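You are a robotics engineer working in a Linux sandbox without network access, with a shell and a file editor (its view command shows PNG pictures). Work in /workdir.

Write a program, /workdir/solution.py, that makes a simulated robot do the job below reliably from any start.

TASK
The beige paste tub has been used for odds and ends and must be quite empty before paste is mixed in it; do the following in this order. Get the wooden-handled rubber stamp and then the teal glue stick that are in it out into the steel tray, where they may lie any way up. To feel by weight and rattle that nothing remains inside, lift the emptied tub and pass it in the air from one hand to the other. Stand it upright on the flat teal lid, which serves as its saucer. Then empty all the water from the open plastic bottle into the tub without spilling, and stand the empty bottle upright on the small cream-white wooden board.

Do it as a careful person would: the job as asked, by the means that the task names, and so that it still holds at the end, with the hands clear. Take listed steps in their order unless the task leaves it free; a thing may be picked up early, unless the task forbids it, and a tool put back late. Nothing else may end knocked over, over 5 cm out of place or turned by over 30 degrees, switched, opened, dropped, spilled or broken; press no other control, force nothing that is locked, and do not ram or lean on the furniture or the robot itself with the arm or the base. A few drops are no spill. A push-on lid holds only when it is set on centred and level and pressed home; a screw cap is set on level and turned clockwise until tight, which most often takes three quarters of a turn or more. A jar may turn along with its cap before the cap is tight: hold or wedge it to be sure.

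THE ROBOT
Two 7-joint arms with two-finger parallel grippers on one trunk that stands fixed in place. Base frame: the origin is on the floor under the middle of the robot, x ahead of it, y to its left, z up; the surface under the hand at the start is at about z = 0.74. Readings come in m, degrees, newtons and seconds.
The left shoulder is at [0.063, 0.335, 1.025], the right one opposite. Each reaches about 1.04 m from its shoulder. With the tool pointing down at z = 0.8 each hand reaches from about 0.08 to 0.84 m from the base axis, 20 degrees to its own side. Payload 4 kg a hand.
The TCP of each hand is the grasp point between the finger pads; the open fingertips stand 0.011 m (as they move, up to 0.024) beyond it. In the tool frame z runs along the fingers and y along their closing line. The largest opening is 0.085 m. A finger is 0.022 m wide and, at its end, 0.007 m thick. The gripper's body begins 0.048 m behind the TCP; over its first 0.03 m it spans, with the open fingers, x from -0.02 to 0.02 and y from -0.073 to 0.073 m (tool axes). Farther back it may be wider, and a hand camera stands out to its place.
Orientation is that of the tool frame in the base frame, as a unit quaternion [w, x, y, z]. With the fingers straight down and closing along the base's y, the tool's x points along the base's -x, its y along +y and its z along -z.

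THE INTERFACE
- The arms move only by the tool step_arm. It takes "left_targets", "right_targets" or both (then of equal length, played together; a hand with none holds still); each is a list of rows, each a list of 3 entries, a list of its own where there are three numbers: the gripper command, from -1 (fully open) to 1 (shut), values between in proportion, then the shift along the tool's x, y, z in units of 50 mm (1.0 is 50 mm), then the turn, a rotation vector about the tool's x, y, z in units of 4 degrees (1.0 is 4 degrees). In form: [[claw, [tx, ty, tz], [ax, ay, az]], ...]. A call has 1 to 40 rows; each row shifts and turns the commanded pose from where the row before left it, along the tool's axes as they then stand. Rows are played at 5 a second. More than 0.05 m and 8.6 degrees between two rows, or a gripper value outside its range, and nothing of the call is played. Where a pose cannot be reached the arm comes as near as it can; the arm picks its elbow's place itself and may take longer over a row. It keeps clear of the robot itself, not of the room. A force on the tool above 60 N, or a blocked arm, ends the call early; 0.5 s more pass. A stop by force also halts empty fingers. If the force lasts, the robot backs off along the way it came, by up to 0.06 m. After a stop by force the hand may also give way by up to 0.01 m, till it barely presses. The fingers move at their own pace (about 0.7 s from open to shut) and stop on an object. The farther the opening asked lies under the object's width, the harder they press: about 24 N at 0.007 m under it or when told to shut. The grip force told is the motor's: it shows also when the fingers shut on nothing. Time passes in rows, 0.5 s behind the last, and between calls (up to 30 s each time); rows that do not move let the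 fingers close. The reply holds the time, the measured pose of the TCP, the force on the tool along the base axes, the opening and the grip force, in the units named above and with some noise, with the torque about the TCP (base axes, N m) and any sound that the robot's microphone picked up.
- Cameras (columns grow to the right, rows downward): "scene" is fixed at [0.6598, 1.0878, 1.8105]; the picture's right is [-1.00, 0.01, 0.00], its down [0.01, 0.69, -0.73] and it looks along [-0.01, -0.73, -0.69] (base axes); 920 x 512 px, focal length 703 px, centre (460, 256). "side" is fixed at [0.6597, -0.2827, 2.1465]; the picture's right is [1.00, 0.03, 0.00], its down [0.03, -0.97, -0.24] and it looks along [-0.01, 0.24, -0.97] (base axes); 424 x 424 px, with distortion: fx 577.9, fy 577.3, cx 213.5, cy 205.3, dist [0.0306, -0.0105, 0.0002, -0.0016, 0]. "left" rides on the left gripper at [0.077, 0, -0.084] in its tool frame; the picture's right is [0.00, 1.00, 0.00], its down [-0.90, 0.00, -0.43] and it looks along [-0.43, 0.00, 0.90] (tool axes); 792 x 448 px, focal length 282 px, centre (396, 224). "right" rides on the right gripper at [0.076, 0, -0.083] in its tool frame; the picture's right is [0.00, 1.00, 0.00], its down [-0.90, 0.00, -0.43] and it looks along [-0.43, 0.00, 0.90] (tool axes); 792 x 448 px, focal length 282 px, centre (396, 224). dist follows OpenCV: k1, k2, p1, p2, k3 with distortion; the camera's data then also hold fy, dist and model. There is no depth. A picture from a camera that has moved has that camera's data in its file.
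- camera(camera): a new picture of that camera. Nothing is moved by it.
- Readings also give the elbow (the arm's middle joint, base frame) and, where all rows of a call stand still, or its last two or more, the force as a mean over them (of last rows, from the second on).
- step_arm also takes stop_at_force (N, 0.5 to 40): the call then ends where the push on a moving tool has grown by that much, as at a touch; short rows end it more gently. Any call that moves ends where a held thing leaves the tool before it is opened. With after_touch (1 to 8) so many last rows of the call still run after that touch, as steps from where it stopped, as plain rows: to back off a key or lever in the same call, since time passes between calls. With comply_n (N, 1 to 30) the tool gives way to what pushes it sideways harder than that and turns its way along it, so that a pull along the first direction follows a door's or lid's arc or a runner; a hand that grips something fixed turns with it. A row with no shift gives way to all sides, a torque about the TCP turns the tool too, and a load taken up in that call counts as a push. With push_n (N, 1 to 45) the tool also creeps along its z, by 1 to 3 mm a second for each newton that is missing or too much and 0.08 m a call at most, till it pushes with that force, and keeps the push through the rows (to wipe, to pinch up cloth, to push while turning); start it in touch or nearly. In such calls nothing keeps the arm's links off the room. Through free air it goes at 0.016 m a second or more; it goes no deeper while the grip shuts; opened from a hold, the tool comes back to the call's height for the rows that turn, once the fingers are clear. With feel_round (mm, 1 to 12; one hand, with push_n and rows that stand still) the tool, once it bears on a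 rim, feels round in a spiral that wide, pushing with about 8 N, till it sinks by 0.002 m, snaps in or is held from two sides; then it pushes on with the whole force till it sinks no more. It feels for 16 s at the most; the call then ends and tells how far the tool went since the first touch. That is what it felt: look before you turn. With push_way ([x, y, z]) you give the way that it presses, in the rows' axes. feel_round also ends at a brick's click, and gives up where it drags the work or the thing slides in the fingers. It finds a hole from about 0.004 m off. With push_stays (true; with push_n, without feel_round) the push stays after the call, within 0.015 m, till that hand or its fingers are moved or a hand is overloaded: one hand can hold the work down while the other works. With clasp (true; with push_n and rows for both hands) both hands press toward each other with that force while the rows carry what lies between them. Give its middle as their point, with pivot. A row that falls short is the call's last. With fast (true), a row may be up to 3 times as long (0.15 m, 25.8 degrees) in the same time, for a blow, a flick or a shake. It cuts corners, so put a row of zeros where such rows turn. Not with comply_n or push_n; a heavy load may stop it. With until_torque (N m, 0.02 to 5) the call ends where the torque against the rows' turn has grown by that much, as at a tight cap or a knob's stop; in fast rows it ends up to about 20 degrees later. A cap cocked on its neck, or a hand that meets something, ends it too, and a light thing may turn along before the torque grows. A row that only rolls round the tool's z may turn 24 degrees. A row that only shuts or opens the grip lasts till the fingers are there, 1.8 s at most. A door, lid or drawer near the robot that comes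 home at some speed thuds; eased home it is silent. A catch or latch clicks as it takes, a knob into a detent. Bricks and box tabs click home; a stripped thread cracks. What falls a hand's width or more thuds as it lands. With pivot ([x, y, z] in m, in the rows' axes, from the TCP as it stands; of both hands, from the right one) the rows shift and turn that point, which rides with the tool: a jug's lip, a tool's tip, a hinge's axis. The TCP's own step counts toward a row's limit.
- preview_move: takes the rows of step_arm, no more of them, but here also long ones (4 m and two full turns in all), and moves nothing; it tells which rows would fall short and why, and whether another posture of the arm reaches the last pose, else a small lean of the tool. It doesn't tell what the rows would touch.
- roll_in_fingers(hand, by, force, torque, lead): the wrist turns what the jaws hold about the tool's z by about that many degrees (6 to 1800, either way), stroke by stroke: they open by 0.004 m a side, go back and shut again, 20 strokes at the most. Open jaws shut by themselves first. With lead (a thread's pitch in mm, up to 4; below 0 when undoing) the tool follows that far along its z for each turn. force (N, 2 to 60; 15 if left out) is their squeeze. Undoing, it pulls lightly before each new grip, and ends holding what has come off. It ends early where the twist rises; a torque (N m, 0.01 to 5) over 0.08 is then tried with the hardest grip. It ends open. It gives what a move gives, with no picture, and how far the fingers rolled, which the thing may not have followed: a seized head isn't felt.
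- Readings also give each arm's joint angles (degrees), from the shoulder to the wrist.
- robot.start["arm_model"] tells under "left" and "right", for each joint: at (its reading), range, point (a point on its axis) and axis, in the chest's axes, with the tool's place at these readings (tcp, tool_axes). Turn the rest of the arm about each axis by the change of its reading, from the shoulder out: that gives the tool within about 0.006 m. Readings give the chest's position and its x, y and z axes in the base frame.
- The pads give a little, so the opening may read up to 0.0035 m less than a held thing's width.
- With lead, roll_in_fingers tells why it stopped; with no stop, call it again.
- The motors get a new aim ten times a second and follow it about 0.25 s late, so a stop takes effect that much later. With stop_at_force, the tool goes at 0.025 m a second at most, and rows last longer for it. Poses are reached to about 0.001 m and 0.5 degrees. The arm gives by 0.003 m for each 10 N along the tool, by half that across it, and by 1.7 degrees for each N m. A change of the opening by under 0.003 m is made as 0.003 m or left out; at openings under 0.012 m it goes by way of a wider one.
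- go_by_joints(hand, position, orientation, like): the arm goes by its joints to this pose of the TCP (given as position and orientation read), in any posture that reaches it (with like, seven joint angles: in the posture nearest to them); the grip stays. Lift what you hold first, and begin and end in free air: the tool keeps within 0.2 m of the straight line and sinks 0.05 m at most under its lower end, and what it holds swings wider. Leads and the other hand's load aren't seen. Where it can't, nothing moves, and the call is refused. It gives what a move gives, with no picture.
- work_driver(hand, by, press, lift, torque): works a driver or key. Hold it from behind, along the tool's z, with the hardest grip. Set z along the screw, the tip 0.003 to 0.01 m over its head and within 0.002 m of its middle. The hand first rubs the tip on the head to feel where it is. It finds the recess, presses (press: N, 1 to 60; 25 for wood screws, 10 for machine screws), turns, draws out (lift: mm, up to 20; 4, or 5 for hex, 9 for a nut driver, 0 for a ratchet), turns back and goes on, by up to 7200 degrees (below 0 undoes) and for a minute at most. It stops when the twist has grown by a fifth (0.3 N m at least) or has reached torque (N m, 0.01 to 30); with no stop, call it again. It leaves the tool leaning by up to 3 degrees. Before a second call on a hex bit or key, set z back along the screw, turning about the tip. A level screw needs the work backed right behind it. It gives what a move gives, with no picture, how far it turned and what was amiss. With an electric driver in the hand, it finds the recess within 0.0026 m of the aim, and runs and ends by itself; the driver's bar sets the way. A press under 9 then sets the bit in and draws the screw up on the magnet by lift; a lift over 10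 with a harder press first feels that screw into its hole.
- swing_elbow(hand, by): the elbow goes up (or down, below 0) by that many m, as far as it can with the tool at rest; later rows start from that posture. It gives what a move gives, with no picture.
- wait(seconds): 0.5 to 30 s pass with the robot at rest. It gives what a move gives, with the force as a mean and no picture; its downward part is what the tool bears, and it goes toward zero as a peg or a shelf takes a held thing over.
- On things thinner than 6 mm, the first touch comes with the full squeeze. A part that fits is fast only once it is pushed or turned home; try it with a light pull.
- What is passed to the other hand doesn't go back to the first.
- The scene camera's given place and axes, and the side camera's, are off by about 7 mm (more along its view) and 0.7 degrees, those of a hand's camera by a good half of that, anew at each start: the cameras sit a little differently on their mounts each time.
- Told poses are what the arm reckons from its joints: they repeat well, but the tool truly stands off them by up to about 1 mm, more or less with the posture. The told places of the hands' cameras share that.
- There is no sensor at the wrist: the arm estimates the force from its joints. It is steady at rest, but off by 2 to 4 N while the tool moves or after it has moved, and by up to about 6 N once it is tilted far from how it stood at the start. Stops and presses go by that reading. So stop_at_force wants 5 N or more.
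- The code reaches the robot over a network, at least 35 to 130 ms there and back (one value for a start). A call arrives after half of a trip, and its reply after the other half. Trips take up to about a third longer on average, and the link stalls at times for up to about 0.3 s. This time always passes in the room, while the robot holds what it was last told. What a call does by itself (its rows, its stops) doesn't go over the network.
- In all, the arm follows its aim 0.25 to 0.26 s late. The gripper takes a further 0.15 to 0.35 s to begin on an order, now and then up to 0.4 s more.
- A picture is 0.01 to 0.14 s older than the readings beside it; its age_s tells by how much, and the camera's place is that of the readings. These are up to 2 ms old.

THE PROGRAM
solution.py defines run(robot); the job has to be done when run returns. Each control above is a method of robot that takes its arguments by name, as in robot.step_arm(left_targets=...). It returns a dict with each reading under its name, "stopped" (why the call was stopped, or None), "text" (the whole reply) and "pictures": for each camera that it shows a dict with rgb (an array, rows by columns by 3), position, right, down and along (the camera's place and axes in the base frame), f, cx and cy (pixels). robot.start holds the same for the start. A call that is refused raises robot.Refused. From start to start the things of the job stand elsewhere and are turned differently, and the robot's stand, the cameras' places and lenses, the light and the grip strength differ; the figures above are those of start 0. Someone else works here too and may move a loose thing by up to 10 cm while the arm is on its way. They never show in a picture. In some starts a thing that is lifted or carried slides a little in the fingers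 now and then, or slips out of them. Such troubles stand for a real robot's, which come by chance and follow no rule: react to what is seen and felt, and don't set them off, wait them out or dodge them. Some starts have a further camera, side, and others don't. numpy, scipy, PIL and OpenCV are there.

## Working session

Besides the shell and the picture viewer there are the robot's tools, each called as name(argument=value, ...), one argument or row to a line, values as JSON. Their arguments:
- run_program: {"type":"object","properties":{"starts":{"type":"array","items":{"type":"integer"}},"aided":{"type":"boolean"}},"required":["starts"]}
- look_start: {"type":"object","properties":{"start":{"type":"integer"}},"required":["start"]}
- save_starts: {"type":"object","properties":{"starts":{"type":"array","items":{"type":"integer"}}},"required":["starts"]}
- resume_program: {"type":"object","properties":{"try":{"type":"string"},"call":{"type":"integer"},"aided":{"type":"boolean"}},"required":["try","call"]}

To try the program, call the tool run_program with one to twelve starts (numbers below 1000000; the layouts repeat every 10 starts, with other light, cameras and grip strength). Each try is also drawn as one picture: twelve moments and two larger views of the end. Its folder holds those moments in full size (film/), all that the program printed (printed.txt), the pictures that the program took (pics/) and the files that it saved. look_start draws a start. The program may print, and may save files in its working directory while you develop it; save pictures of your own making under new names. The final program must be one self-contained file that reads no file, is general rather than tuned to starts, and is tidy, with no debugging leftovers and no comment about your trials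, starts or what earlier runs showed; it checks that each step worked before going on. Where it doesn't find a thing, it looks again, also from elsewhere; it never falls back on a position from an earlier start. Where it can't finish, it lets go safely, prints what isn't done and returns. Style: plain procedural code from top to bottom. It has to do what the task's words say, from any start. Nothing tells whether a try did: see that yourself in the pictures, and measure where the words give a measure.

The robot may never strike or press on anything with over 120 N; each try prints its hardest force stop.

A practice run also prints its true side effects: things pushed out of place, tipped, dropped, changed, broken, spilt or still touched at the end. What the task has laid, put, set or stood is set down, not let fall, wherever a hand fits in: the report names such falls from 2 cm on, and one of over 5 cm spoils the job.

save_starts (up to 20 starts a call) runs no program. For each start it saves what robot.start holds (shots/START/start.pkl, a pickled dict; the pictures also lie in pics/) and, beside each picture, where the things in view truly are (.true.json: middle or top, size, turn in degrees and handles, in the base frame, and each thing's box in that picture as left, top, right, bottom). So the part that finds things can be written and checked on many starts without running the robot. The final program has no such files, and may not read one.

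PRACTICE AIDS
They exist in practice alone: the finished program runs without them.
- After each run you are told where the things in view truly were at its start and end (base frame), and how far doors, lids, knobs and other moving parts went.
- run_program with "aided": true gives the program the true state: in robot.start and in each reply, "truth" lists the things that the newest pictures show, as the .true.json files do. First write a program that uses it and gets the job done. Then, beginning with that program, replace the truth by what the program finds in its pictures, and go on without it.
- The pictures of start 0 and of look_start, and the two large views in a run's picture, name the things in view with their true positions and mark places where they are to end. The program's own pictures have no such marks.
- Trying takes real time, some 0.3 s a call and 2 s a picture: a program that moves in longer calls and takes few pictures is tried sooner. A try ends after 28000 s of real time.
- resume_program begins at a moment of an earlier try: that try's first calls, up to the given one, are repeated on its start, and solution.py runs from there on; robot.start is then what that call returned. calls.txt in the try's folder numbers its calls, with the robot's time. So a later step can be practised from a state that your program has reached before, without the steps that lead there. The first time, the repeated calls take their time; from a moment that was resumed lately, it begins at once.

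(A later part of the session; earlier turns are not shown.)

```bash
cd /workdir; cat > dump.py <<'E'
import pickle,json,glob,sys
import numpy as np
for s in range(20):
    d=pickle.load(open(f'shots/{s}/start.pkl','rb'))
    print('=====',s,list(d['pictures']), d['left_position'], d['right_position'], d['chest position'])
    for c,p in d['pictures'].items():
        print('   ',c,np.round(p['position'],2),np.round(p['along'],2),p['rgb'].shape,p['f'],p.get('dist'),p.get('model'))
    seen={}
    for f in sorted(glob.glob(f'shots/{s}/pics/*.true.json')):
        for t in json.load(open(f))['things']:
            k=t['name']+('T' if 'top' in t else '')
            seen.setdefault(k,t)
    if s<12:
      for k in sorted(seen):
        t=seen[k]; print('  ',k,{a:b for a,b in t.items() if a not in('name','box')})
E
python3 dump.py
```

```text
===== 0 ['scene', 'right', 'left', 'side'] [0.3486, 0.1419, 1.1701] [0.3433, -0.1516, 1.1643] [0.0001, 0.0, 1.0247]
    scene [0.66 1.09 1.81] [-0.01 -0.73 -0.69] (512, 920, 3) 703.4 None None
    right [ 0.27 -0.15  1.25] [ 0.43  0.   -0.9 ] (448, 792, 3) 282.0 None None
    left [0.27 0.14 1.25] [ 0.43  0.   -0.9 ] (448, 792, 3) 282.0 None None
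    side [ 0.66 -0.28  2.15] [-0.01  0.24 -0.97] (424, 424, 3) 577.9 [ 0.0306 -0.0105  0.0002 -0.0016  0.    ] radial
   glue stick {'centre': [0.583, -0.095, 0.808], 'size': [0.025, 0.024, 0.097], 'yaw': -139.0, 'tilt': 5, 'foot_top_z': [0.758, 0.857]}
   paste tub {'centre': [0.611, -0.071, 0.778], 'size': [0.108, 0.105, 0.075], 'yaw': -140.0, 'tilt': 0, 'foot_top_z': [0.74, 0.815]}
   primed board {'centre': [0.958, 0.234, 0.744], 'size': [0.26, 0.12, 0.008], 'yaw': -169.0, 'tilt': 0, 'foot_top_z': [0.74, 0.748]}
   rubber stamp {'centre': [0.623, -0.063, 0.791], 'size': [0.062, 0.032, 0.078], 'yaw': -142.0, 'tilt': 6, 'foot_top_z': [0.749, 0.833], 'handles': [[0.625, -0.061, 0.813]]}
   steel tray {'centre': [0.466, 0.218, 0.753], 'size': [0.275, 0.15, 0.027], 'yaw': -166.0, 'tilt': 0, 'foot_top_z': [0.74, 0.767]}
   steel trayT {'top': [0.466, 0.218, 0.744], 'size': [0.259, 0.134], 'yaw': -166.0}
   tub lid {'centre': [0.424, -0.108, 0.746], 'size': [0.116, 0.116, 0.013], 'yaw': -142.0, 'tilt': 0, 'foot_top_z': [0.74, 0.753]}
   water bottle {'centre': [0.66, -0.219, 0.846], 'size': [0.064, 0.064, 0.213], 'yaw': -131.0, 'tilt': 0, 'foot_top_z': [0.74, 0.953]}
===== 1 ['scene', 'right', 'left', 'side'] [0.4318, 0.1583, 1.1346] [0.3991, -0.229, 1.1345] [0.0001, 0.0001, 1.0249]
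    scene [0.95 0.74 1.42] [-0.38 -0.71 -0.59] (512, 920, 3) 506.4 None None
    right [ 0.32 -0.23  1.22] [ 0.43  0.   -0.9 ] (448, 792, 3) 282.0 None None
    left [0.35 0.16 1.22] [ 0.43  0.   -0.9 ] (448, 792, 3) 282.0 None None
    side [ 0.44 -0.25  2.16] [ 0.08  0.18 -0.98] (424, 424, 3) 577.9 [ 0.0306 -0.0105  0.0002 -0.0016  0.    ] radial
   glue stick {'centre': [0.583, -0.095, 0.808], 'size': [0.025, 0.024, 0.097], 'yaw': -139.0, 'tilt': 5, 'foot_top_z': [0.758, 0.857]}
   paper ball {'centre': [0.509, -0.367, 0.757], 'corners': [[0.528, -0.368, 0.755], [0.521, -0.347, 0.761], [0.488, -0.367, 0.757], [0.501, -0.385, 0.755]], 'top_z': 0.775}
   paste tub {'centre': [0.611, -0.071, 0.778], 'size': [0.108, 0.105, 0.075], 'yaw': -140.0, 'tilt': 0, 'foot_top_z': [0.74, 0.815]}
   pot sharpener {'centre': [0.532, 0.232, 0.76], 'size': [0.052, 0.052, 0.032], 'yaw': -135.0, 'tilt': 0, 'foot_top_z': [0.744, 0.776]}
   primed board {'centre': [0.88, 0.132, 0.744], 'size': [0.26, 0.12, 0.008], 'yaw': 29.0, 'tilt': 0, 'foot_top_z': [0.74, 0.748]}
   rubber stamp {'centre': [0.623, -0.063, 0.791], 'size': [0.062, 0.032, 0.078], 'yaw': -142.0, 'tilt': 6, 'foot_top_z': [0.749, 0.833], 'handles': [[0.625, -0.061, 0.813]]}
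   ruler {'centre': [0.611, 0.28, 0.764], 'size': [0.305, 0.026, 0.002], 'yaw': -112.0, 'tilt': 13, 'foot_top_z': [0.74, 0.788]}
   sponge {'centre': [0.41, -0.452, 0.756], 'corners': [[0.403, -0.506, 0.743], [0.462, -0.438, 0.743], [0.417, -0.399, 0.743], [0.358, -0.466, 0.757]], 'top_z': 0.772}
   steel tray {'centre': [0.466, 0.218, 0.753], 'size': [0.275, 0.15, 0.027], 'yaw': -166.0, 'tilt': 0, 'foot_top_z': [0.74, 0.767]}
   steel trayT {'top': [0.466, 0.218, 0.744], 'size': [0.259, 0.134], 'yaw': -166.0}
   tub lid {'centre': [0.448, -0.133, 0.746], 'size': [0.116, 0.116, 0.013], 'yaw': -5.0, 'tilt': 0, 'foot_top_z': [0.74, 0.753]}
   water bottle {'centre': [0.528, -0.288, 0.846], 'size': [0.064, 0.064, 0.213], 'yaw': 46.0, 'tilt': 0, 'foot_top_z': [0.74, 0.953]}
===== 2 ['scene', 'right', 'left', 'side'] [0.3604, 0.1095, 1.1533] [0.4141, -0.2004, 1.1454] [0.0002, 0.0, 1.0249]
    scene [ 0.77 -0.56  1.56] [-0.16  0.65 -0.75] (512, 920, 3) 579.9 None None
    right [ 0.34 -0.2   1.23] [ 0.43 -0.   -0.9 ] (448, 792, 3) 282.0 None None
    left [0.29 0.11 1.24] [ 0.43  0.   -0.9 ] (448, 792, 3) 282.0 None None
    side [ 0.6  -0.25  2.16] [ 0.03  0.2  -0.98] (424, 424, 3) 577.9 [ 0.0306 -0.0105  0.0002 -0.0016  0.    ] radial
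   glue stick {'centre': [0.654, -0.095, 0.808], 'size': [0.025, 0.024, 0.097], 'yaw': -139.0, 'tilt': 5, 'foot_top_z': [0.758, 0.857]}
   paste tub {'centre': [0.682, -0.071, 0.778], 'size': [0.108, 0.105, 0.075], 'yaw': -140.0, 'tilt': 0, 'foot_top_z': [0.74, 0.815]}
   primed board {'centre': [0.952, 0.233, 0.744], 'size': [0.26, 0.12, 0.008], 'yaw': -142.0, 'tilt': 0, 'foot_top_z': [0.74, 0.748]}
   rubber stamp {'centre': [0.694, -0.063, 0.791], 'size': [0.062, 0.032, 0.078], 'yaw': -142.0, 'tilt': 6, 'foot_top_z': [0.749, 0.833], 'handles': [[0.696, -0.061, 0.813]]}
   steel trayT {'top': [0.536, 0.218, 0.744], 'size': [0.259, 0.134], 'yaw': -166.0}
   tub lid {'centre': [0.501, -0.102, 0.746], 'size': [0.116, 0.116, 0.013], 'yaw': 33.0, 'tilt': 0, 'foot_top_z': [0.74, 0.753]}
   water bottle {'centre': [0.677, -0.263, 0.846], 'size': [0.064, 0.064, 0.213], 'yaw': 96.0, 'tilt': 0, 'foot_top_z': [0.74, 0.953]}
===== 3 ['scene', 'right', 'left', 'side'] [0.3609, 0.1064, 1.1882] [0.4231, -0.1806, 1.1369] [0.0001, 0.0001, 1.0247]
    scene [0.56 0.84 1.39] [ 0.04 -0.81 -0.58] (512, 920, 3) 541.2 None None
    right [ 0.35 -0.18  1.22] [ 0.43  0.   -0.9 ] (448, 792, 3) 282.0 None None
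    left [0.28 0.11 1.27] [ 0.43 -0.   -0.9 ] (448, 792, 3) 282.0 None None
    side [ 0.62 -0.22  1.79] [ 0.03  0.24 -0.97] (424, 424, 3) 378.4 [ 0.0306 -0.0105  0.0002 -0.0016  0.    ] radial
   glue stick {'centre': [0.583, -0.095, 0.808], 'size': [0.025, 0.024, 0.097], 'yaw': -139.0, 'tilt': 5, 'foot_top_z': [0.758, 0.857]}
   paper ball {'centre': [0.509, -0.367, 0.757], 'corners': [[0.528, -0.368, 0.755], [0.521, -0.347, 0.761], [0.488, -0.367, 0.757], [0.501, -0.385, 0.755]], 'top_z': 0.775}
   paste tub {'centre': [0.611, -0.071, 0.778], 'size': [0.108, 0.105, 0.075], 'yaw': -140.0, 'tilt': 0, 'foot_top_z': [0.74, 0.815]}
   primed board {'centre': [0.873, 0.148, 0.744], 'size': [0.26, 0.12, 0.008], 'yaw': -50.0, 'tilt': 0, 'foot_top_z': [0.74, 0.748]}
   rubber stamp {'centre': [0.623, -0.063, 0.791], 'size': [0.062, 0.032, 0.078], 'yaw': -142.0, 'tilt': 6, 'foot_top_z': [0.749, 0.833], 'handles': [[0.625, -0.061, 0.813]]}
   steel trayT {'top': [0.466, 0.218, 0.744], 'size': [0.259, 0.134], 'yaw': -166.0}
   tub lid {'centre': [0.475, -0.147, 0.746], 'size': [0.116, 0.116, 0.013], 'yaw': 146.0, 'tilt': 0, 'foot_top_z': [0.74, 0.753]}
   water bottle {'centre': [0.619, -0.253, 0.846], 'size': [0.064, 0.064, 0.213], 'yaw': -138.0, 'tilt': 0, 'foot_top_z': [0.74, 0.953]}
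===== 4 ['scene', 'right', 'left', 'side'] [0.3665, 0.0819, 1.1722] [0.3791, -0.2609, 1.1736] [0.0001, -0.0001, 1.0247]
    scene [ 1.2  -0.41  1.63] [-0.56  0.39 -0.73] (512, 920, 3) 512.4 None None
    right [ 0.3  -0.26  1.26] [ 0.43 -0.   -0.9 ] (448, 792, 3) 282.0 None None
    left [0.29 0.08 1.26] [ 0.43 -0.   -0.9 ] (448, 792, 3) 282.0 None None
    side [ 0.89 -0.47  2.14] [-0.18  0.29 -0.94] (424, 424, 3) 525.9 [ 0.0306 -0.0105  0.0002 -0.0016  0.    ] radial
   glue stick {'centre': [0.619, -0.13, 0.808], 'size': [0.025, 0.024, 0.097], 'yaw': -139.0, 'tilt': 5, 'foot_top_z': [0.758, 0.857]}
   paste tub {'centre': [0.647, -0.106, 0.778], 'size': [0.108, 0.105, 0.075], 'yaw': -140.0, 'tilt': 0, 'foot_top_z': [0.74, 0.815]}
   primed board {'centre': [0.919, 0.12, 0.744], 'size': [0.26, 0.12, 0.008], 'yaw': 92.0, 'tilt': 0, 'foot_top_z': [0.74, 0.748]}
   rubber stamp {'centre': [0.659, -0.098, 0.791], 'size': [0.062, 0.032, 0.078], 'yaw': -142.0, 'tilt': 6, 'foot_top_z': [0.749, 0.833], 'handles': [[0.66, -0.097, 0.813]]}
   steel trayT {'top': [0.501, 0.182, 0.744], 'size': [0.259, 0.134], 'yaw': -166.0}
   tub lid {'centre': [0.523, -0.202, 0.746], 'size': [0.116, 0.116, 0.013], 'yaw': 93.0, 'tilt': 0, 'foot_top_z': [0.74, 0.753]}
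   water bottle {'centre': [0.874, -0.365, 0.846], 'size': [0.064, 0.064, 0.213], 'yaw': 101.0, 'tilt': 0, 'foot_top_z': [0.74, 0.953]}
===== 5 ['scene', 'right', 'left', 'side'] [0.4213, 0.1847, 1.1124] [0.4048, -0.218, 1.1267] [-0.0, 0.0, 1.0247]
    scene [0.94 0.68 1.92] [-0.28 -0.51 -0.82] (512, 920, 3) 650.8 None None
    right [ 0.33 -0.22  1.21] [ 0.43  0.   -0.9 ] (448, 792, 3) 282.0 None None
    left [0.34 0.18 1.2 ] [ 0.43  0.   -0.9 ] (448, 792, 3) 282.0 None None
    side [0.03 0.73 1.07] [ 0.6  -0.76 -0.24] (424, 424, 3) 399.6 [ 0.0306 -0.0105  0.0002 -0.0016  0.    ] radial
   glue stick {'centre': [0.583, -0.095, 0.808], 'size': [0.025, 0.024, 0.097], 'yaw': -139.0, 'tilt': 5, 'foot_top_z': [0.758, 0.857]}
   paper ball {'centre': [0.509, -0.367, 0.757], 'corners': [[0.528, -0.368, 0.755], [0.521, -0.347, 0.761], [0.488, -0.367, 0.757], [0.501, -0.385, 0.755]], 'top_z': 0.775}
   paste tub {'centre': [0.611, -0.071, 0.778], 'size': [0.108, 0.105, 0.075], 'yaw': -140.0, 'tilt': 0, 'foot_top_z': [0.74, 0.815]}
   pot sharpener {'centre': [0.532, 0.232, 0.76], 'size': [0.052, 0.052, 0.032], 'yaw': -135.0, 'tilt': 0, 'foot_top_z': [0.744, 0.776]}
   primed board {'centre': [0.905, 0.136, 0.744], 'size': [0.26, 0.12, 0.008], 'yaw': -33.0, 'tilt': 0, 'foot_top_z': [0.74, 0.748]}
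   rubber stamp {'centre': [0.623, -0.063, 0.791], 'size': [0.062, 0.032, 0.078], 'yaw': -142.0, 'tilt': 6, 'foot_top_z': [0.749, 0.833], 'handles': [[0.625, -0.061, 0.813]]}
   ruler {'centre': [0.611, 0.28, 0.764], 'size': [0.305, 0.026, 0.002], 'yaw': -112.0, 'tilt': 13, 'foot_top_z': [0.74, 0.788]}
   sponge {'centre': [0.41, -0.452, 0.756], 'corners': [[0.403, -0.506, 0.743], [0.462, -0.438, 0.743], [0.417, -0.399, 0.743], [0.358, -0.466, 0.757]], 'top_z': 0.772}
   steel tray {'centre': [0.466, 0.218, 0.753], 'size': [0.275, 0.15, 0.027], 'yaw': -166.0, 'tilt': 0, 'foot_top_z': [0.74, 0.767]}
   steel trayT {'top': [0.466, 0.218, 0.744], 'size': [0.259, 0.134], 'yaw': -166.0}
   tub lid {'centre': [0.325, -0.006, 0.746], 'size': [0.116, 0.116, 0.013], 'yaw': 76.0, 'tilt': 0, 'foot_top_z': [0.74, 0.753]}
   water bottle {'centre': [0.585, -0.233, 0.846], 'size': [0.064, 0.064, 0.213], 'yaw': -95.0, 'tilt': 0, 'foot_top_z': [0.74, 0.953]}
===== 6 ['scene', 'right', 'left', 'side'] [0.4469, 0.108, 1.0969] [0.3916, -0.2414, 1.1263] [-0.0001, -0.0002, 1.0246]
    scene [ 0.87 -0.62  1.47] [-0.32  0.67 -0.66] (512, 920, 3) 639.6 None None
    right [ 0.31 -0.24  1.21] [ 0.43  0.   -0.9 ] (448, 792, 3) 282.0 None None
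    left [0.37 0.11 1.18] [ 0.43  0.   -0.9 ] (448, 792, 3) 282.0 None None
    side [ 0.71 -0.29  2.12] [-0.06  0.18 -0.98] (424, 424, 3) 577.9 [ 0.0306 -0.0105  0.0002 -0.0016  0.    ] radial
   glue stick {'centre': [0.583, -0.166, 0.808], 'size': [0.025, 0.024, 0.097], 'yaw': -139.0, 'tilt': 5, 'foot_top_z': [0.758, 0.857]}
   paper ball {'centre': [0.509, -0.438, 0.757], 'corners': [[0.528, -0.439, 0.755], [0.521, -0.418, 0.761], [0.488, -0.438, 0.757], [0.501, -0.456, 0.755]], 'top_z': 0.775}
   paste tub {'centre': [0.611, -0.141, 0.778], 'size': [0.108, 0.105, 0.075], 'yaw': -140.0, 'tilt': 0, 'foot_top_z': [0.74, 0.815]}
   pot sharpener {'centre': [0.532, 0.161, 0.76], 'size': [0.052, 0.052, 0.032], 'yaw': -135.0, 'tilt': 0, 'foot_top_z': [0.744, 0.776]}
   primed board {'centre': [0.904, 0.069, 0.744], 'size': [0.26, 0.12, 0.008], 'yaw': 64.0, 'tilt': 0, 'foot_top_z': [0.74, 0.748]}
   rubber stamp {'centre': [0.623, -0.134, 0.791], 'size': [0.062, 0.032, 0.078], 'yaw': -142.0, 'tilt': 6, 'foot_top_z': [0.749, 0.833], 'handles': [[0.625, -0.132, 0.813]]}
   ruler {'centre': [0.611, 0.209, 0.764], 'size': [0.305, 0.026, 0.002], 'yaw': -112.0, 'tilt': 13, 'foot_top_z': [0.74, 0.788]}
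   steel tray {'centre': [0.466, 0.147, 0.753], 'size': [0.275, 0.15, 0.027], 'yaw': -166.0, 'tilt': 0, 'foot_top_z': [0.74, 0.767]}
   steel trayT {'top': [0.466, 0.147, 0.744], 'size': [0.259, 0.134], 'yaw': -166.0}
   tub lid {'centre': [0.367, -0.124, 0.746], 'size': [0.116, 0.116, 0.013], 'yaw': 31.0, 'tilt': 0, 'foot_top_z': [0.74, 0.753]}
   water bottle {'centre': [0.628, -0.351, 0.846], 'size': [0.064, 0.064, 0.213], 'yaw': 36.0, 'tilt': 0, 'foot_top_z': [0.74, 0.953]}
===== 7 ['scene', 'right', 'left', 'side'] [0.4247, 0.1756, 1.1079] [0.3543, -0.1263, 1.1944] [0.0, -0.0001, 1.0249]
    scene [ 0.98 -0.52  1.6 ] [-0.35  0.57 -0.75] (512, 920, 3) 590.9 None None
    right [ 0.28 -0.13  1.28] [ 0.43  0.   -0.9 ] (448, 792, 3) 282.0 None None
    left [0.35 0.18 1.19] [ 0.43  0.   -0.9 ] (448, 792, 3) 282.0 None None
    side [ 0.68 -0.23  2.2 ] [-0.02  0.17 -0.99] (424, 424, 3) 577.9 [ 0.0306 -0.0105  0.0002 -0.0016  0.    ] radial
   glue stick {'centre': [0.654, -0.095, 0.808], 'size': [0.025, 0.024, 0.097], 'yaw': -139.0, 'tilt': 5, 'foot_top_z': [0.758, 0.857]}
   paste tub {'centre': [0.682, -0.071, 0.778], 'size': [0.108, 0.105, 0.075], 'yaw': -140.0, 'tilt': 0, 'foot_top_z': [0.74, 0.815]}
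   pot sharpener {'centre': [0.603, 0.231, 0.76], 'size': [0.052, 0.052, 0.032], 'yaw': -135.0, 'tilt': 0, 'foot_top_z': [0.744, 0.776]}
   primed board {'centre': [0.962, 0.236, 0.744], 'size': [0.26, 0.12, 0.008], 'yaw': -152.0, 'tilt': 0, 'foot_top_z': [0.74, 0.748]}
   rubber stamp {'centre': [0.694, -0.063, 0.791], 'size': [0.062, 0.032, 0.078], 'yaw': -142.0, 'tilt': 6, 'foot_top_z': [0.749, 0.833], 'handles': [[0.696, -0.061, 0.813]]}
   ruler {'centre': [0.681, 0.28, 0.764], 'size': [0.305, 0.026, 0.002], 'yaw': -112.0, 'tilt': 13, 'foot_top_z': [0.74, 0.788]}
   steel tray {'centre': [0.536, 0.218, 0.753], 'size': [0.275, 0.15, 0.027], 'yaw': -166.0, 'tilt': 0, 'foot_top_z': [0.74, 0.767]}
   steel trayT {'top': [0.536, 0.218, 0.744], 'size': [0.259, 0.134], 'yaw': -166.0}
   tub lid {'centre': [0.402, -0.011, 0.746], 'size': [0.116, 0.116, 0.013], 'yaw': 27.0, 'tilt': 0, 'foot_top_z': [0.74, 0.753]}
   water bottle {'centre': [0.769, -0.273, 0.846], 'size': [0.064, 0.064, 0.213], 'yaw': 76.0, 'tilt': 0, 'foot_top_z': [0.74, 0.953]}
===== 8 ['scene', 'right', 'left', 'side'] [0.3691, 0.0716, 1.1401] [0.3766, -0.2642, 1.128] [-0.0001, 0.0001, 1.0248]
    scene [ 0.72 -1.1   2.11] [-0.07  0.64 -0.76] (512, 920, 3) 703.4 None None
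    right [ 0.3  -0.26  1.21] [ 0.43  0.   -0.9 ] (448, 792, 3) 282.0 None None
    left [0.29 0.07 1.22] [ 0.43  0.   -0.9 ] (448, 792, 3) 282.0 None None
    side [ 0.67 -0.32  1.74] [-0.05  0.28 -0.96] (424, 424, 3) 471.1 [ 0.0306 -0.0105  0.0002 -0.0016  0.    ] radial
   glue stick {'centre': [0.619, -0.13, 0.808], 'size': [0.025, 0.024, 0.097], 'yaw': -139.0, 'tilt': 5, 'foot_top_z': [0.758, 0.857]}
   paper ball {'centre': [0.544, -0.402, 0.757], 'corners': [[0.563, -0.403, 0.755], [0.557, -0.382, 0.761], [0.524, -0.402, 0.757], [0.536, -0.421, 0.755]], 'top_z': 0.775}
   paste tub {'centre': [0.647, -0.106, 0.778], 'size': [0.108, 0.105, 0.075], 'yaw': -140.0, 'tilt': 0, 'foot_top_z': [0.74, 0.815]}
   pot sharpener {'centre': [0.568, 0.196, 0.76], 'size': [0.052, 0.052, 0.032], 'yaw': -135.0, 'tilt': 0, 'foot_top_z': [0.744, 0.776]}
   primed board {'centre': [0.808, 0.098, 0.744], 'size': [0.26, 0.12, 0.008], 'yaw': 54.0, 'tilt': 0, 'foot_top_z': [0.74, 0.748]}
   rubber stamp {'centre': [0.659, -0.098, 0.791], 'size': [0.062, 0.032, 0.078], 'yaw': -142.0, 'tilt': 6, 'foot_top_z': [0.749, 0.833], 'handles': [[0.66, -0.097, 0.813]]}
   sponge {'centre': [0.446, -0.488, 0.756], 'corners': [[0.439, -0.541, 0.743], [0.498, -0.474, 0.743], [0.452, -0.434, 0.743], [0.394, -0.502, 0.757]], 'top_z': 0.772}
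   steel tray {'centre': [0.501, 0.183, 0.753], 'size': [0.275, 0.15, 0.027], 'yaw': -166.0, 'tilt': 0, 'foot_top_z': [0.74, 0.767]}
   steel trayT {'top': [0.501, 0.183, 0.744], 'size': [0.259, 0.134], 'yaw': -166.0}
   tub lid {'centre': [0.491, -0.171, 0.746], 'size': [0.116, 0.116, 0.013], 'yaw': 80.0, 'tilt': 0, 'foot_top_z': [0.74, 0.753]}
   water bottle {'centre': [0.722, -0.306, 0.846], 'size': [0.064, 0.064, 0.213], 'yaw': -38.0, 'tilt': 0, 'foot_top_z': [0.74, 0.953]}
===== 9 ['scene', 'right', 'left', 'side'] [0.4159, 0.1963, 1.1351] [0.4031, -0.2225, 1.1259] [-0.0, -0.0, 1.0247]
    scene [ 0.9  -0.63  1.45] [-0.3   0.74 -0.6 ] (512, 920, 3) 636.0 None None
    right [ 0.33 -0.22  1.21] [ 0.43 -0.   -0.9 ] (448, 792, 3) 282.0 None None
    left [0.34 0.2  1.22] [ 0.43 -0.   -0.9 ] (448, 792, 3) 282.0 None None
    side [0.95 0.29 1.82] [-0.26 -0.22 -0.94] (424, 424, 3) 325.8 [ 0.0306 -0.0105  0.0002 -0.0016  0.    ] radial
   glue stick {'centre': [0.654, -0.095, 0.808], 'size': [0.025, 0.024, 0.097], 'yaw': -139.0, 'tilt': 5, 'foot_top_z': [0.758, 0.857]}
   paper ball {'centre': [0.579, -0.367, 0.757], 'corners': [[0.599, -0.368, 0.755], [0.592, -0.347, 0.761], [0.559, -0.367, 0.757], [0.571, -0.385, 0.755]], 'top_z': 0.775}
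   paste tub {'centre': [0.682, -0.071, 0.778], 'size': [0.108, 0.105, 0.075], 'yaw': -140.0, 'tilt': 0, 'foot_top_z': [0.74, 0.815]}
   pot sharpener {'centre': [0.603, 0.232, 0.76], 'size': [0.052, 0.052, 0.032], 'yaw': -135.0, 'tilt': 0, 'foot_top_z': [0.744, 0.776]}
   primed board {'centre': [0.989, 0.265, 0.744], 'size': [0.26, 0.12, 0.008], 'yaw': -130.0, 'tilt': 0, 'foot_top_z': [0.74, 0.748]}
   rubber stamp {'centre': [0.694, -0.063, 0.791], 'size': [0.062, 0.032, 0.078], 'yaw': -142.0, 'tilt': 6, 'foot_top_z': [0.749, 0.833], 'handles': [[0.696, -0.061, 0.813]]}
   sponge {'centre': [0.481, -0.452, 0.756], 'corners': [[0.474, -0.506, 0.743], [0.533, -0.438, 0.743], [0.488, -0.399, 0.743], [0.429, -0.466, 0.757]], 'top_z': 0.772}
   steel tray {'centre': [0.536, 0.218, 0.753], 'size': [0.275, 0.15, 0.027], 'yaw': -166.0, 'tilt': 0, 'foot_top_z': [0.74, 0.767]}
   steel trayT {'top': [0.536, 0.218, 0.744], 'size': [0.259, 0.134], 'yaw': -166.0}
   tub lid {'centre': [0.379, 0.007, 0.746], 'size': [0.116, 0.116, 0.013], 'yaw': -20.0, 'tilt': 0, 'foot_top_z': [0.74, 0.753]}
   water bottle {'centre': [0.709, -0.26, 0.846], 'size': [0.064, 0.064, 0.213], 'yaw': 22.0, 'tilt': 0, 'foot_top_z': [0.74, 0.953]}
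===== 10 ['scene', 'right', 'left', 'side'] [0.4415, 0.1287, 1.1073] [0.4266, -0.17, 1.1537] [0.0, -0.0002, 1.0248]
    scene [0.22 0.8  1.44] [ 0.44 -0.67 -0.6 ] (512, 920, 3) 588.7 None None
    right [ 0.35 -0.17  1.24] [ 0.43  0.   -0.9 ] (448, 792, 3) 282.0 None None
    left [0.37 0.13 1.19] [ 0.43  0.   -0.9 ] (448, 792, 3) 282.0 None None
    side [ 0.7  -0.17  1.8 ] [-0.02  0.2  -0.98] (424, 424, 3) 412.6 [ 0.0306 -0.0105  0.0002 -0.0016  0.    ] radial
   glue stick {'centre': [0.583, -0.095, 0.808], 'size': [0.025, 0.024, 0.097], 'yaw': -139.0, 'tilt': 5, 'foot_top_z': [0.758, 0.857]}
   paste tub {'centre': [0.611, -0.071, 0.778], 'size': [0.108, 0.105, 0.075], 'yaw': -140.0, 'tilt': 0, 'foot_top_z': [0.74, 0.815]}
   pot sharpener {'centre': [0.532, 0.232, 0.76], 'size': [0.052, 0.052, 0.032], 'yaw': -135.0, 'tilt': 0, 'foot_top_z': [0.744, 0.776]}
   primed board {'centre': [0.958, 0.234, 0.744], 'size': [0.26, 0.12, 0.008], 'yaw': -169.0, 'tilt': 0, 'foot_top_z': [0.74, 0.748]}
   rubber stamp {'centre': [0.623, -0.063, 0.791], 'size': [0.062, 0.032, 0.078], 'yaw': -142.0, 'tilt': 6, 'foot_top_z': [0.749, 0.833], 'handles': [[0.625, -0.061, 0.813]]}
   ruler {'centre': [0.611, 0.28, 0.764], 'size': [0.305, 0.026, 0.002], 'yaw': -112.0, 'tilt': 13, 'foot_top_z': [0.74, 0.788]}
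   steel tray {'centre': [0.466, 0.218, 0.753], 'size': [0.275, 0.15, 0.027], 'yaw': -166.0, 'tilt': 0, 'foot_top_z': [0.74, 0.767]}
   steel trayT {'top': [0.466, 0.218, 0.744], 'size': [0.259, 0.134], 'yaw': -166.0}
   tub lid {'centre': [0.424, -0.108, 0.746], 'size': [0.116, 0.116, 0.013], 'yaw': -142.0, 'tilt': 0, 'foot_top_z': [0.74, 0.753]}
   water bottle {'centre': [0.66, -0.219, 0.846], 'size': [0.064, 0.064, 0.213], 'yaw': -131.0, 'tilt': 0, 'foot_top_z': [0.74, 0.953]}
===== 11 ['scene', 'right', 'left', 'side'] [0.3617, 0.1028, 1.1837] [0.3934, -0.238, 1.158] [-0.0002, 0.0, 1.0248]
    scene [0.83 0.64 1.65] [-0.24 -0.6  -0.76] (512, 920, 3) 485.3 None None
    right [ 0.32 -0.24  1.24] [ 0.43 -0.   -0.9 ] (448, 792, 3) 282.0 None None
    left [0.29 0.1  1.27] [ 0.43 -0.   -0.9 ] (448, 792, 3) 282.0 None None
    side [ 0.57 -0.23  1.84] [ 0.07  0.21 -0.98] (424, 424, 3) 457.4 [ 0.0306 -0.0105  0.0002 -0.0016  0.    ] radial
   glue stick {'centre': [0.583, -0.095, 0.808], 'size': [0.025, 0.024, 0.097], 'yaw': -139.0, 'tilt': 5, 'foot_top_z': [0.758, 0.857]}
   paper ball {'centre': [0.509, -0.367, 0.757], 'corners': [[0.528, -0.368, 0.755], [0.521, -0.347, 0.761], [0.488, -0.367, 0.757], [0.501, -0.385, 0.755]], 'top_z': 0.775}
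   paste tub {'centre': [0.611, -0.071, 0.778], 'size': [0.108, 0.105, 0.075], 'yaw': -140.0, 'tilt': 0, 'foot_top_z': [0.74, 0.815]}
   primed board {'centre': [0.88, 0.132, 0.744], 'size': [0.26, 0.12, 0.008], 'yaw': 29.0, 'tilt': 0, 'foot_top_z': [0.74, 0.748]}
   rubber stamp {'centre': [0.623, -0.063, 0.791], 'size': [0.062, 0.032, 0.078], 'yaw': -142.0, 'tilt': 6, 'foot_top_z': [0.749, 0.833], 'handles': [[0.625, -0.061, 0.813]]}
   steel trayT {'top': [0.466, 0.218, 0.744], 'size': [0.259, 0.134], 'yaw': -166.0}
   tub lid {'centre': [0.448, -0.133, 0.746], 'size': [0.116, 0.116, 0.013], 'yaw': -5.0, 'tilt': 0, 'foot_top_z': [0.74, 0.753]}
   water bottle {'centre': [0.528, -0.288, 0.846], 'size': [0.064, 0.064, 0.213], 'yaw': 46.0, 'tilt': 0, 'foot_top_z': [0.74, 0.953]}
===== 12 ['scene', 'right', 'left', 'side'] [0.4355, 0.1463, 1.144] [0.4282, -0.168, 1.108] [0.0002, -0.0001, 1.0246]
    scene [ 1.06 -0.53  1.47] [-0.48  0.65 -0.59] (512, 920, 3) 687.9 None None
    right [ 0.35 -0.17  1.19] [ 0.43 -0.   -0.9 ] (448, 792, 3) 282.0 None None
    left [0.36 0.15 1.23] [ 0.43  0.   -0.9 ] (448, 792, 3) 282.0 None None
    side [ 0.62 -0.23  1.79] [ 0.05  0.26 -0.96] (424, 424, 3) 432.8 [ 0.0306 -0.0105  0.0002 -0.0016  0.    ] radial
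===== 13 ['scene', 'right', 'left', 'side'] [0.4462, 0.1115, 1.1019] [0.4242, -0.1768, 1.112] [0.0001, -0.0002, 1.0247]
    scene [0.57 0.79 1.9 ] [ 0.03 -0.58 -0.82] (512, 920, 3) 663.6 None None
    right [ 0.35 -0.18  1.2 ] [ 0.43 -0.   -0.9 ] (448, 792, 3) 282.0 None None
    left [0.37 0.11 1.19] [ 0.43  0.   -0.9 ] (448, 792, 3) 282.0 None None
    side [0.66 0.08 1.78] [-0.06 -0.03 -1.  ] (424, 424, 3) 408.5 [ 0.0306 -0.0105  0.0002 -0.0016  0.    ] radial
===== 14 ['scene', 'right', 'left', 'side'] [0.4479, 0.1037, 1.1186] [0.4052, -0.2177, 1.1139] [-0.0, 0.0, 1.0249]
    scene [0.93 0.57 1.63] [-0.27 -0.56 -0.79] (512, 920, 3) 484.4 None None
    right [ 0.33 -0.22  1.2 ] [ 0.43  0.   -0.9 ] (448, 792, 3) 282.0 None None
    left [0.37 0.11 1.2 ] [ 0.43  0.   -0.9 ] (448, 792, 3) 282.0 None None
    side [ 0.91 -0.46  2.1 ] [-0.17  0.28 -0.95] (424, 424, 3) 550.8 [ 0.0306 -0.0105  0.0002 -0.0016  0.    ] radial
===== 15 ['scene', 'right', 'left', 'side'] [0.4294, 0.1649, 1.1062] [0.4342, -0.1513, 1.1129] [-0.0, 0.0002, 1.0248]
    scene [1.04 0.65 1.88] [-0.35 -0.47 -0.81] (512, 920, 3) 682.3 None None
    right [ 0.36 -0.15  1.2 ] [ 0.43  0.   -0.9 ] (448, 792, 3) 282.0 None None
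    left [0.35 0.16 1.19] [ 0.43  0.   -0.9 ] (448, 792, 3) 282.0 None None
    side [-0.01  1.06  1.32] [ 0.46 -0.8  -0.38] (424, 424, 3) 564.8 [ 0.0306 -0.0105  0.0002 -0.0016  0.    ] radial
===== 16 ['scene', 'right', 'left', 'side'] [0.3576, 0.1185, 1.1619] [0.3747, -0.2669, 1.1241] [-0.0001, -0.0002, 1.0249]
    scene [0.89 0.5  1.65] [-0.3  -0.51 -0.81] (512, 920, 3) 465.1 None None
    right [ 0.3  -0.27  1.21] [ 0.43  0.   -0.9 ] (448, 792, 3) 282.0 None None
    left [0.28 0.12 1.25] [ 0.43 -0.   -0.9 ] (448, 792, 3) 282.0 None None
    side [ 0.69 -0.33  2.14] [-0.04  0.2  -0.98] (424, 424, 3) 577.9 [ 0.0306 -0.0105  0.0002 -0.0016  0.    ] radial
===== 17 ['scene', 'right', 'left', 'side'] [0.3457, 0.1476, 1.1879] [0.3467, -0.146, 1.1603] [0.0002, -0.0001, 1.0248]
    scene [0.59 0.66 1.68] [ 0.07 -0.59 -0.8 ] (512, 920, 3) 515.7 None None
    right [ 0.27 -0.15  1.24] [ 0.43  0.   -0.9 ] (448, 792, 3) 282.0 None None
    left [0.27 0.15 1.27] [ 0.43  0.   -0.9 ] (448, 792, 3) 282.0 None None
    side [ 0.73 -0.2   1.84] [-0.11  0.17 -0.98] (424, 424, 3) 297.9 [ 0.0306 -0.0105  0.0002 -0.0016  0.    ] radial
===== 18 ['scene', 'right', 'left', 'side'] [0.4479, 0.1038, 1.104] [0.3988, -0.2296, 1.1062] [0.0, -0.0001, 1.0247]
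    scene [ 0.45 -1.18  1.96] [ 0.07  0.72 -0.69] (512, 920, 3) 703.4 None None
    right [ 0.32 -0.23  1.19] [ 0.43 -0.   -0.9 ] (448, 792, 3) 282.0 None None
    left [0.37 0.1  1.19] [ 0.43 -0.   -0.9 ] (448, 792, 3) 282.0 None None
    side [ 0.72 -0.23  1.73] [-0.11  0.19 -0.98] (424, 424, 3) 435.5 [ 0.0306 -0.0105  0.0002 -0.0016  0.    ] radial
===== 19 ['scene', 'right', 'left', 'side'] [0.4111, 0.2059, 1.1257] [0.4194, -0.1892, 1.1322] [-0.0001, -0.0, 1.0249]
    scene [0.55 0.69 1.66] [ 0.16 -0.6  -0.78] (512, 920, 3) 524.7 None None
    right [ 0.34 -0.19  1.22] [ 0.43 -0.   -0.9 ] (448, 792, 3) 282.0 None None
    left [0.34 0.2  1.21] [ 0.43 -0.   -0.9 ] (448, 792, 3) 282.0 None None
    side [ 0.95 -0.02  1.82] [-0.35  0.11 -0.93] (424, 424, 3) 395.0 [ 0.0306 -0.0105  0.0002 -0.0016  0.    ] radial
```

```bash
cd /workdir; mkdir -p v; cat > mont.py <<'E'
import pickle,cv2,numpy as np
for cam in ['scene','left','right']:
  for g in range(2):
    ims=[]
    for s in range(g*6,g*6+6):
        d=pickle.load(open(f'shots/{s}/start.pkl','rb'))
        im=d['pictures'][cam]['rgb'][:,:,::-1].copy()
        cv2.putText(im,str(s),(10,30),0,1,(0,255,255),2)
        ims.append(im)
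    cv2.imwrite(f'v/{cam}{g}.png',np.vstack([np.hstack(ims[i:i+2]) for i in (0,2,4)]))
E
python3 mont.py
```

```text
(no output)
```

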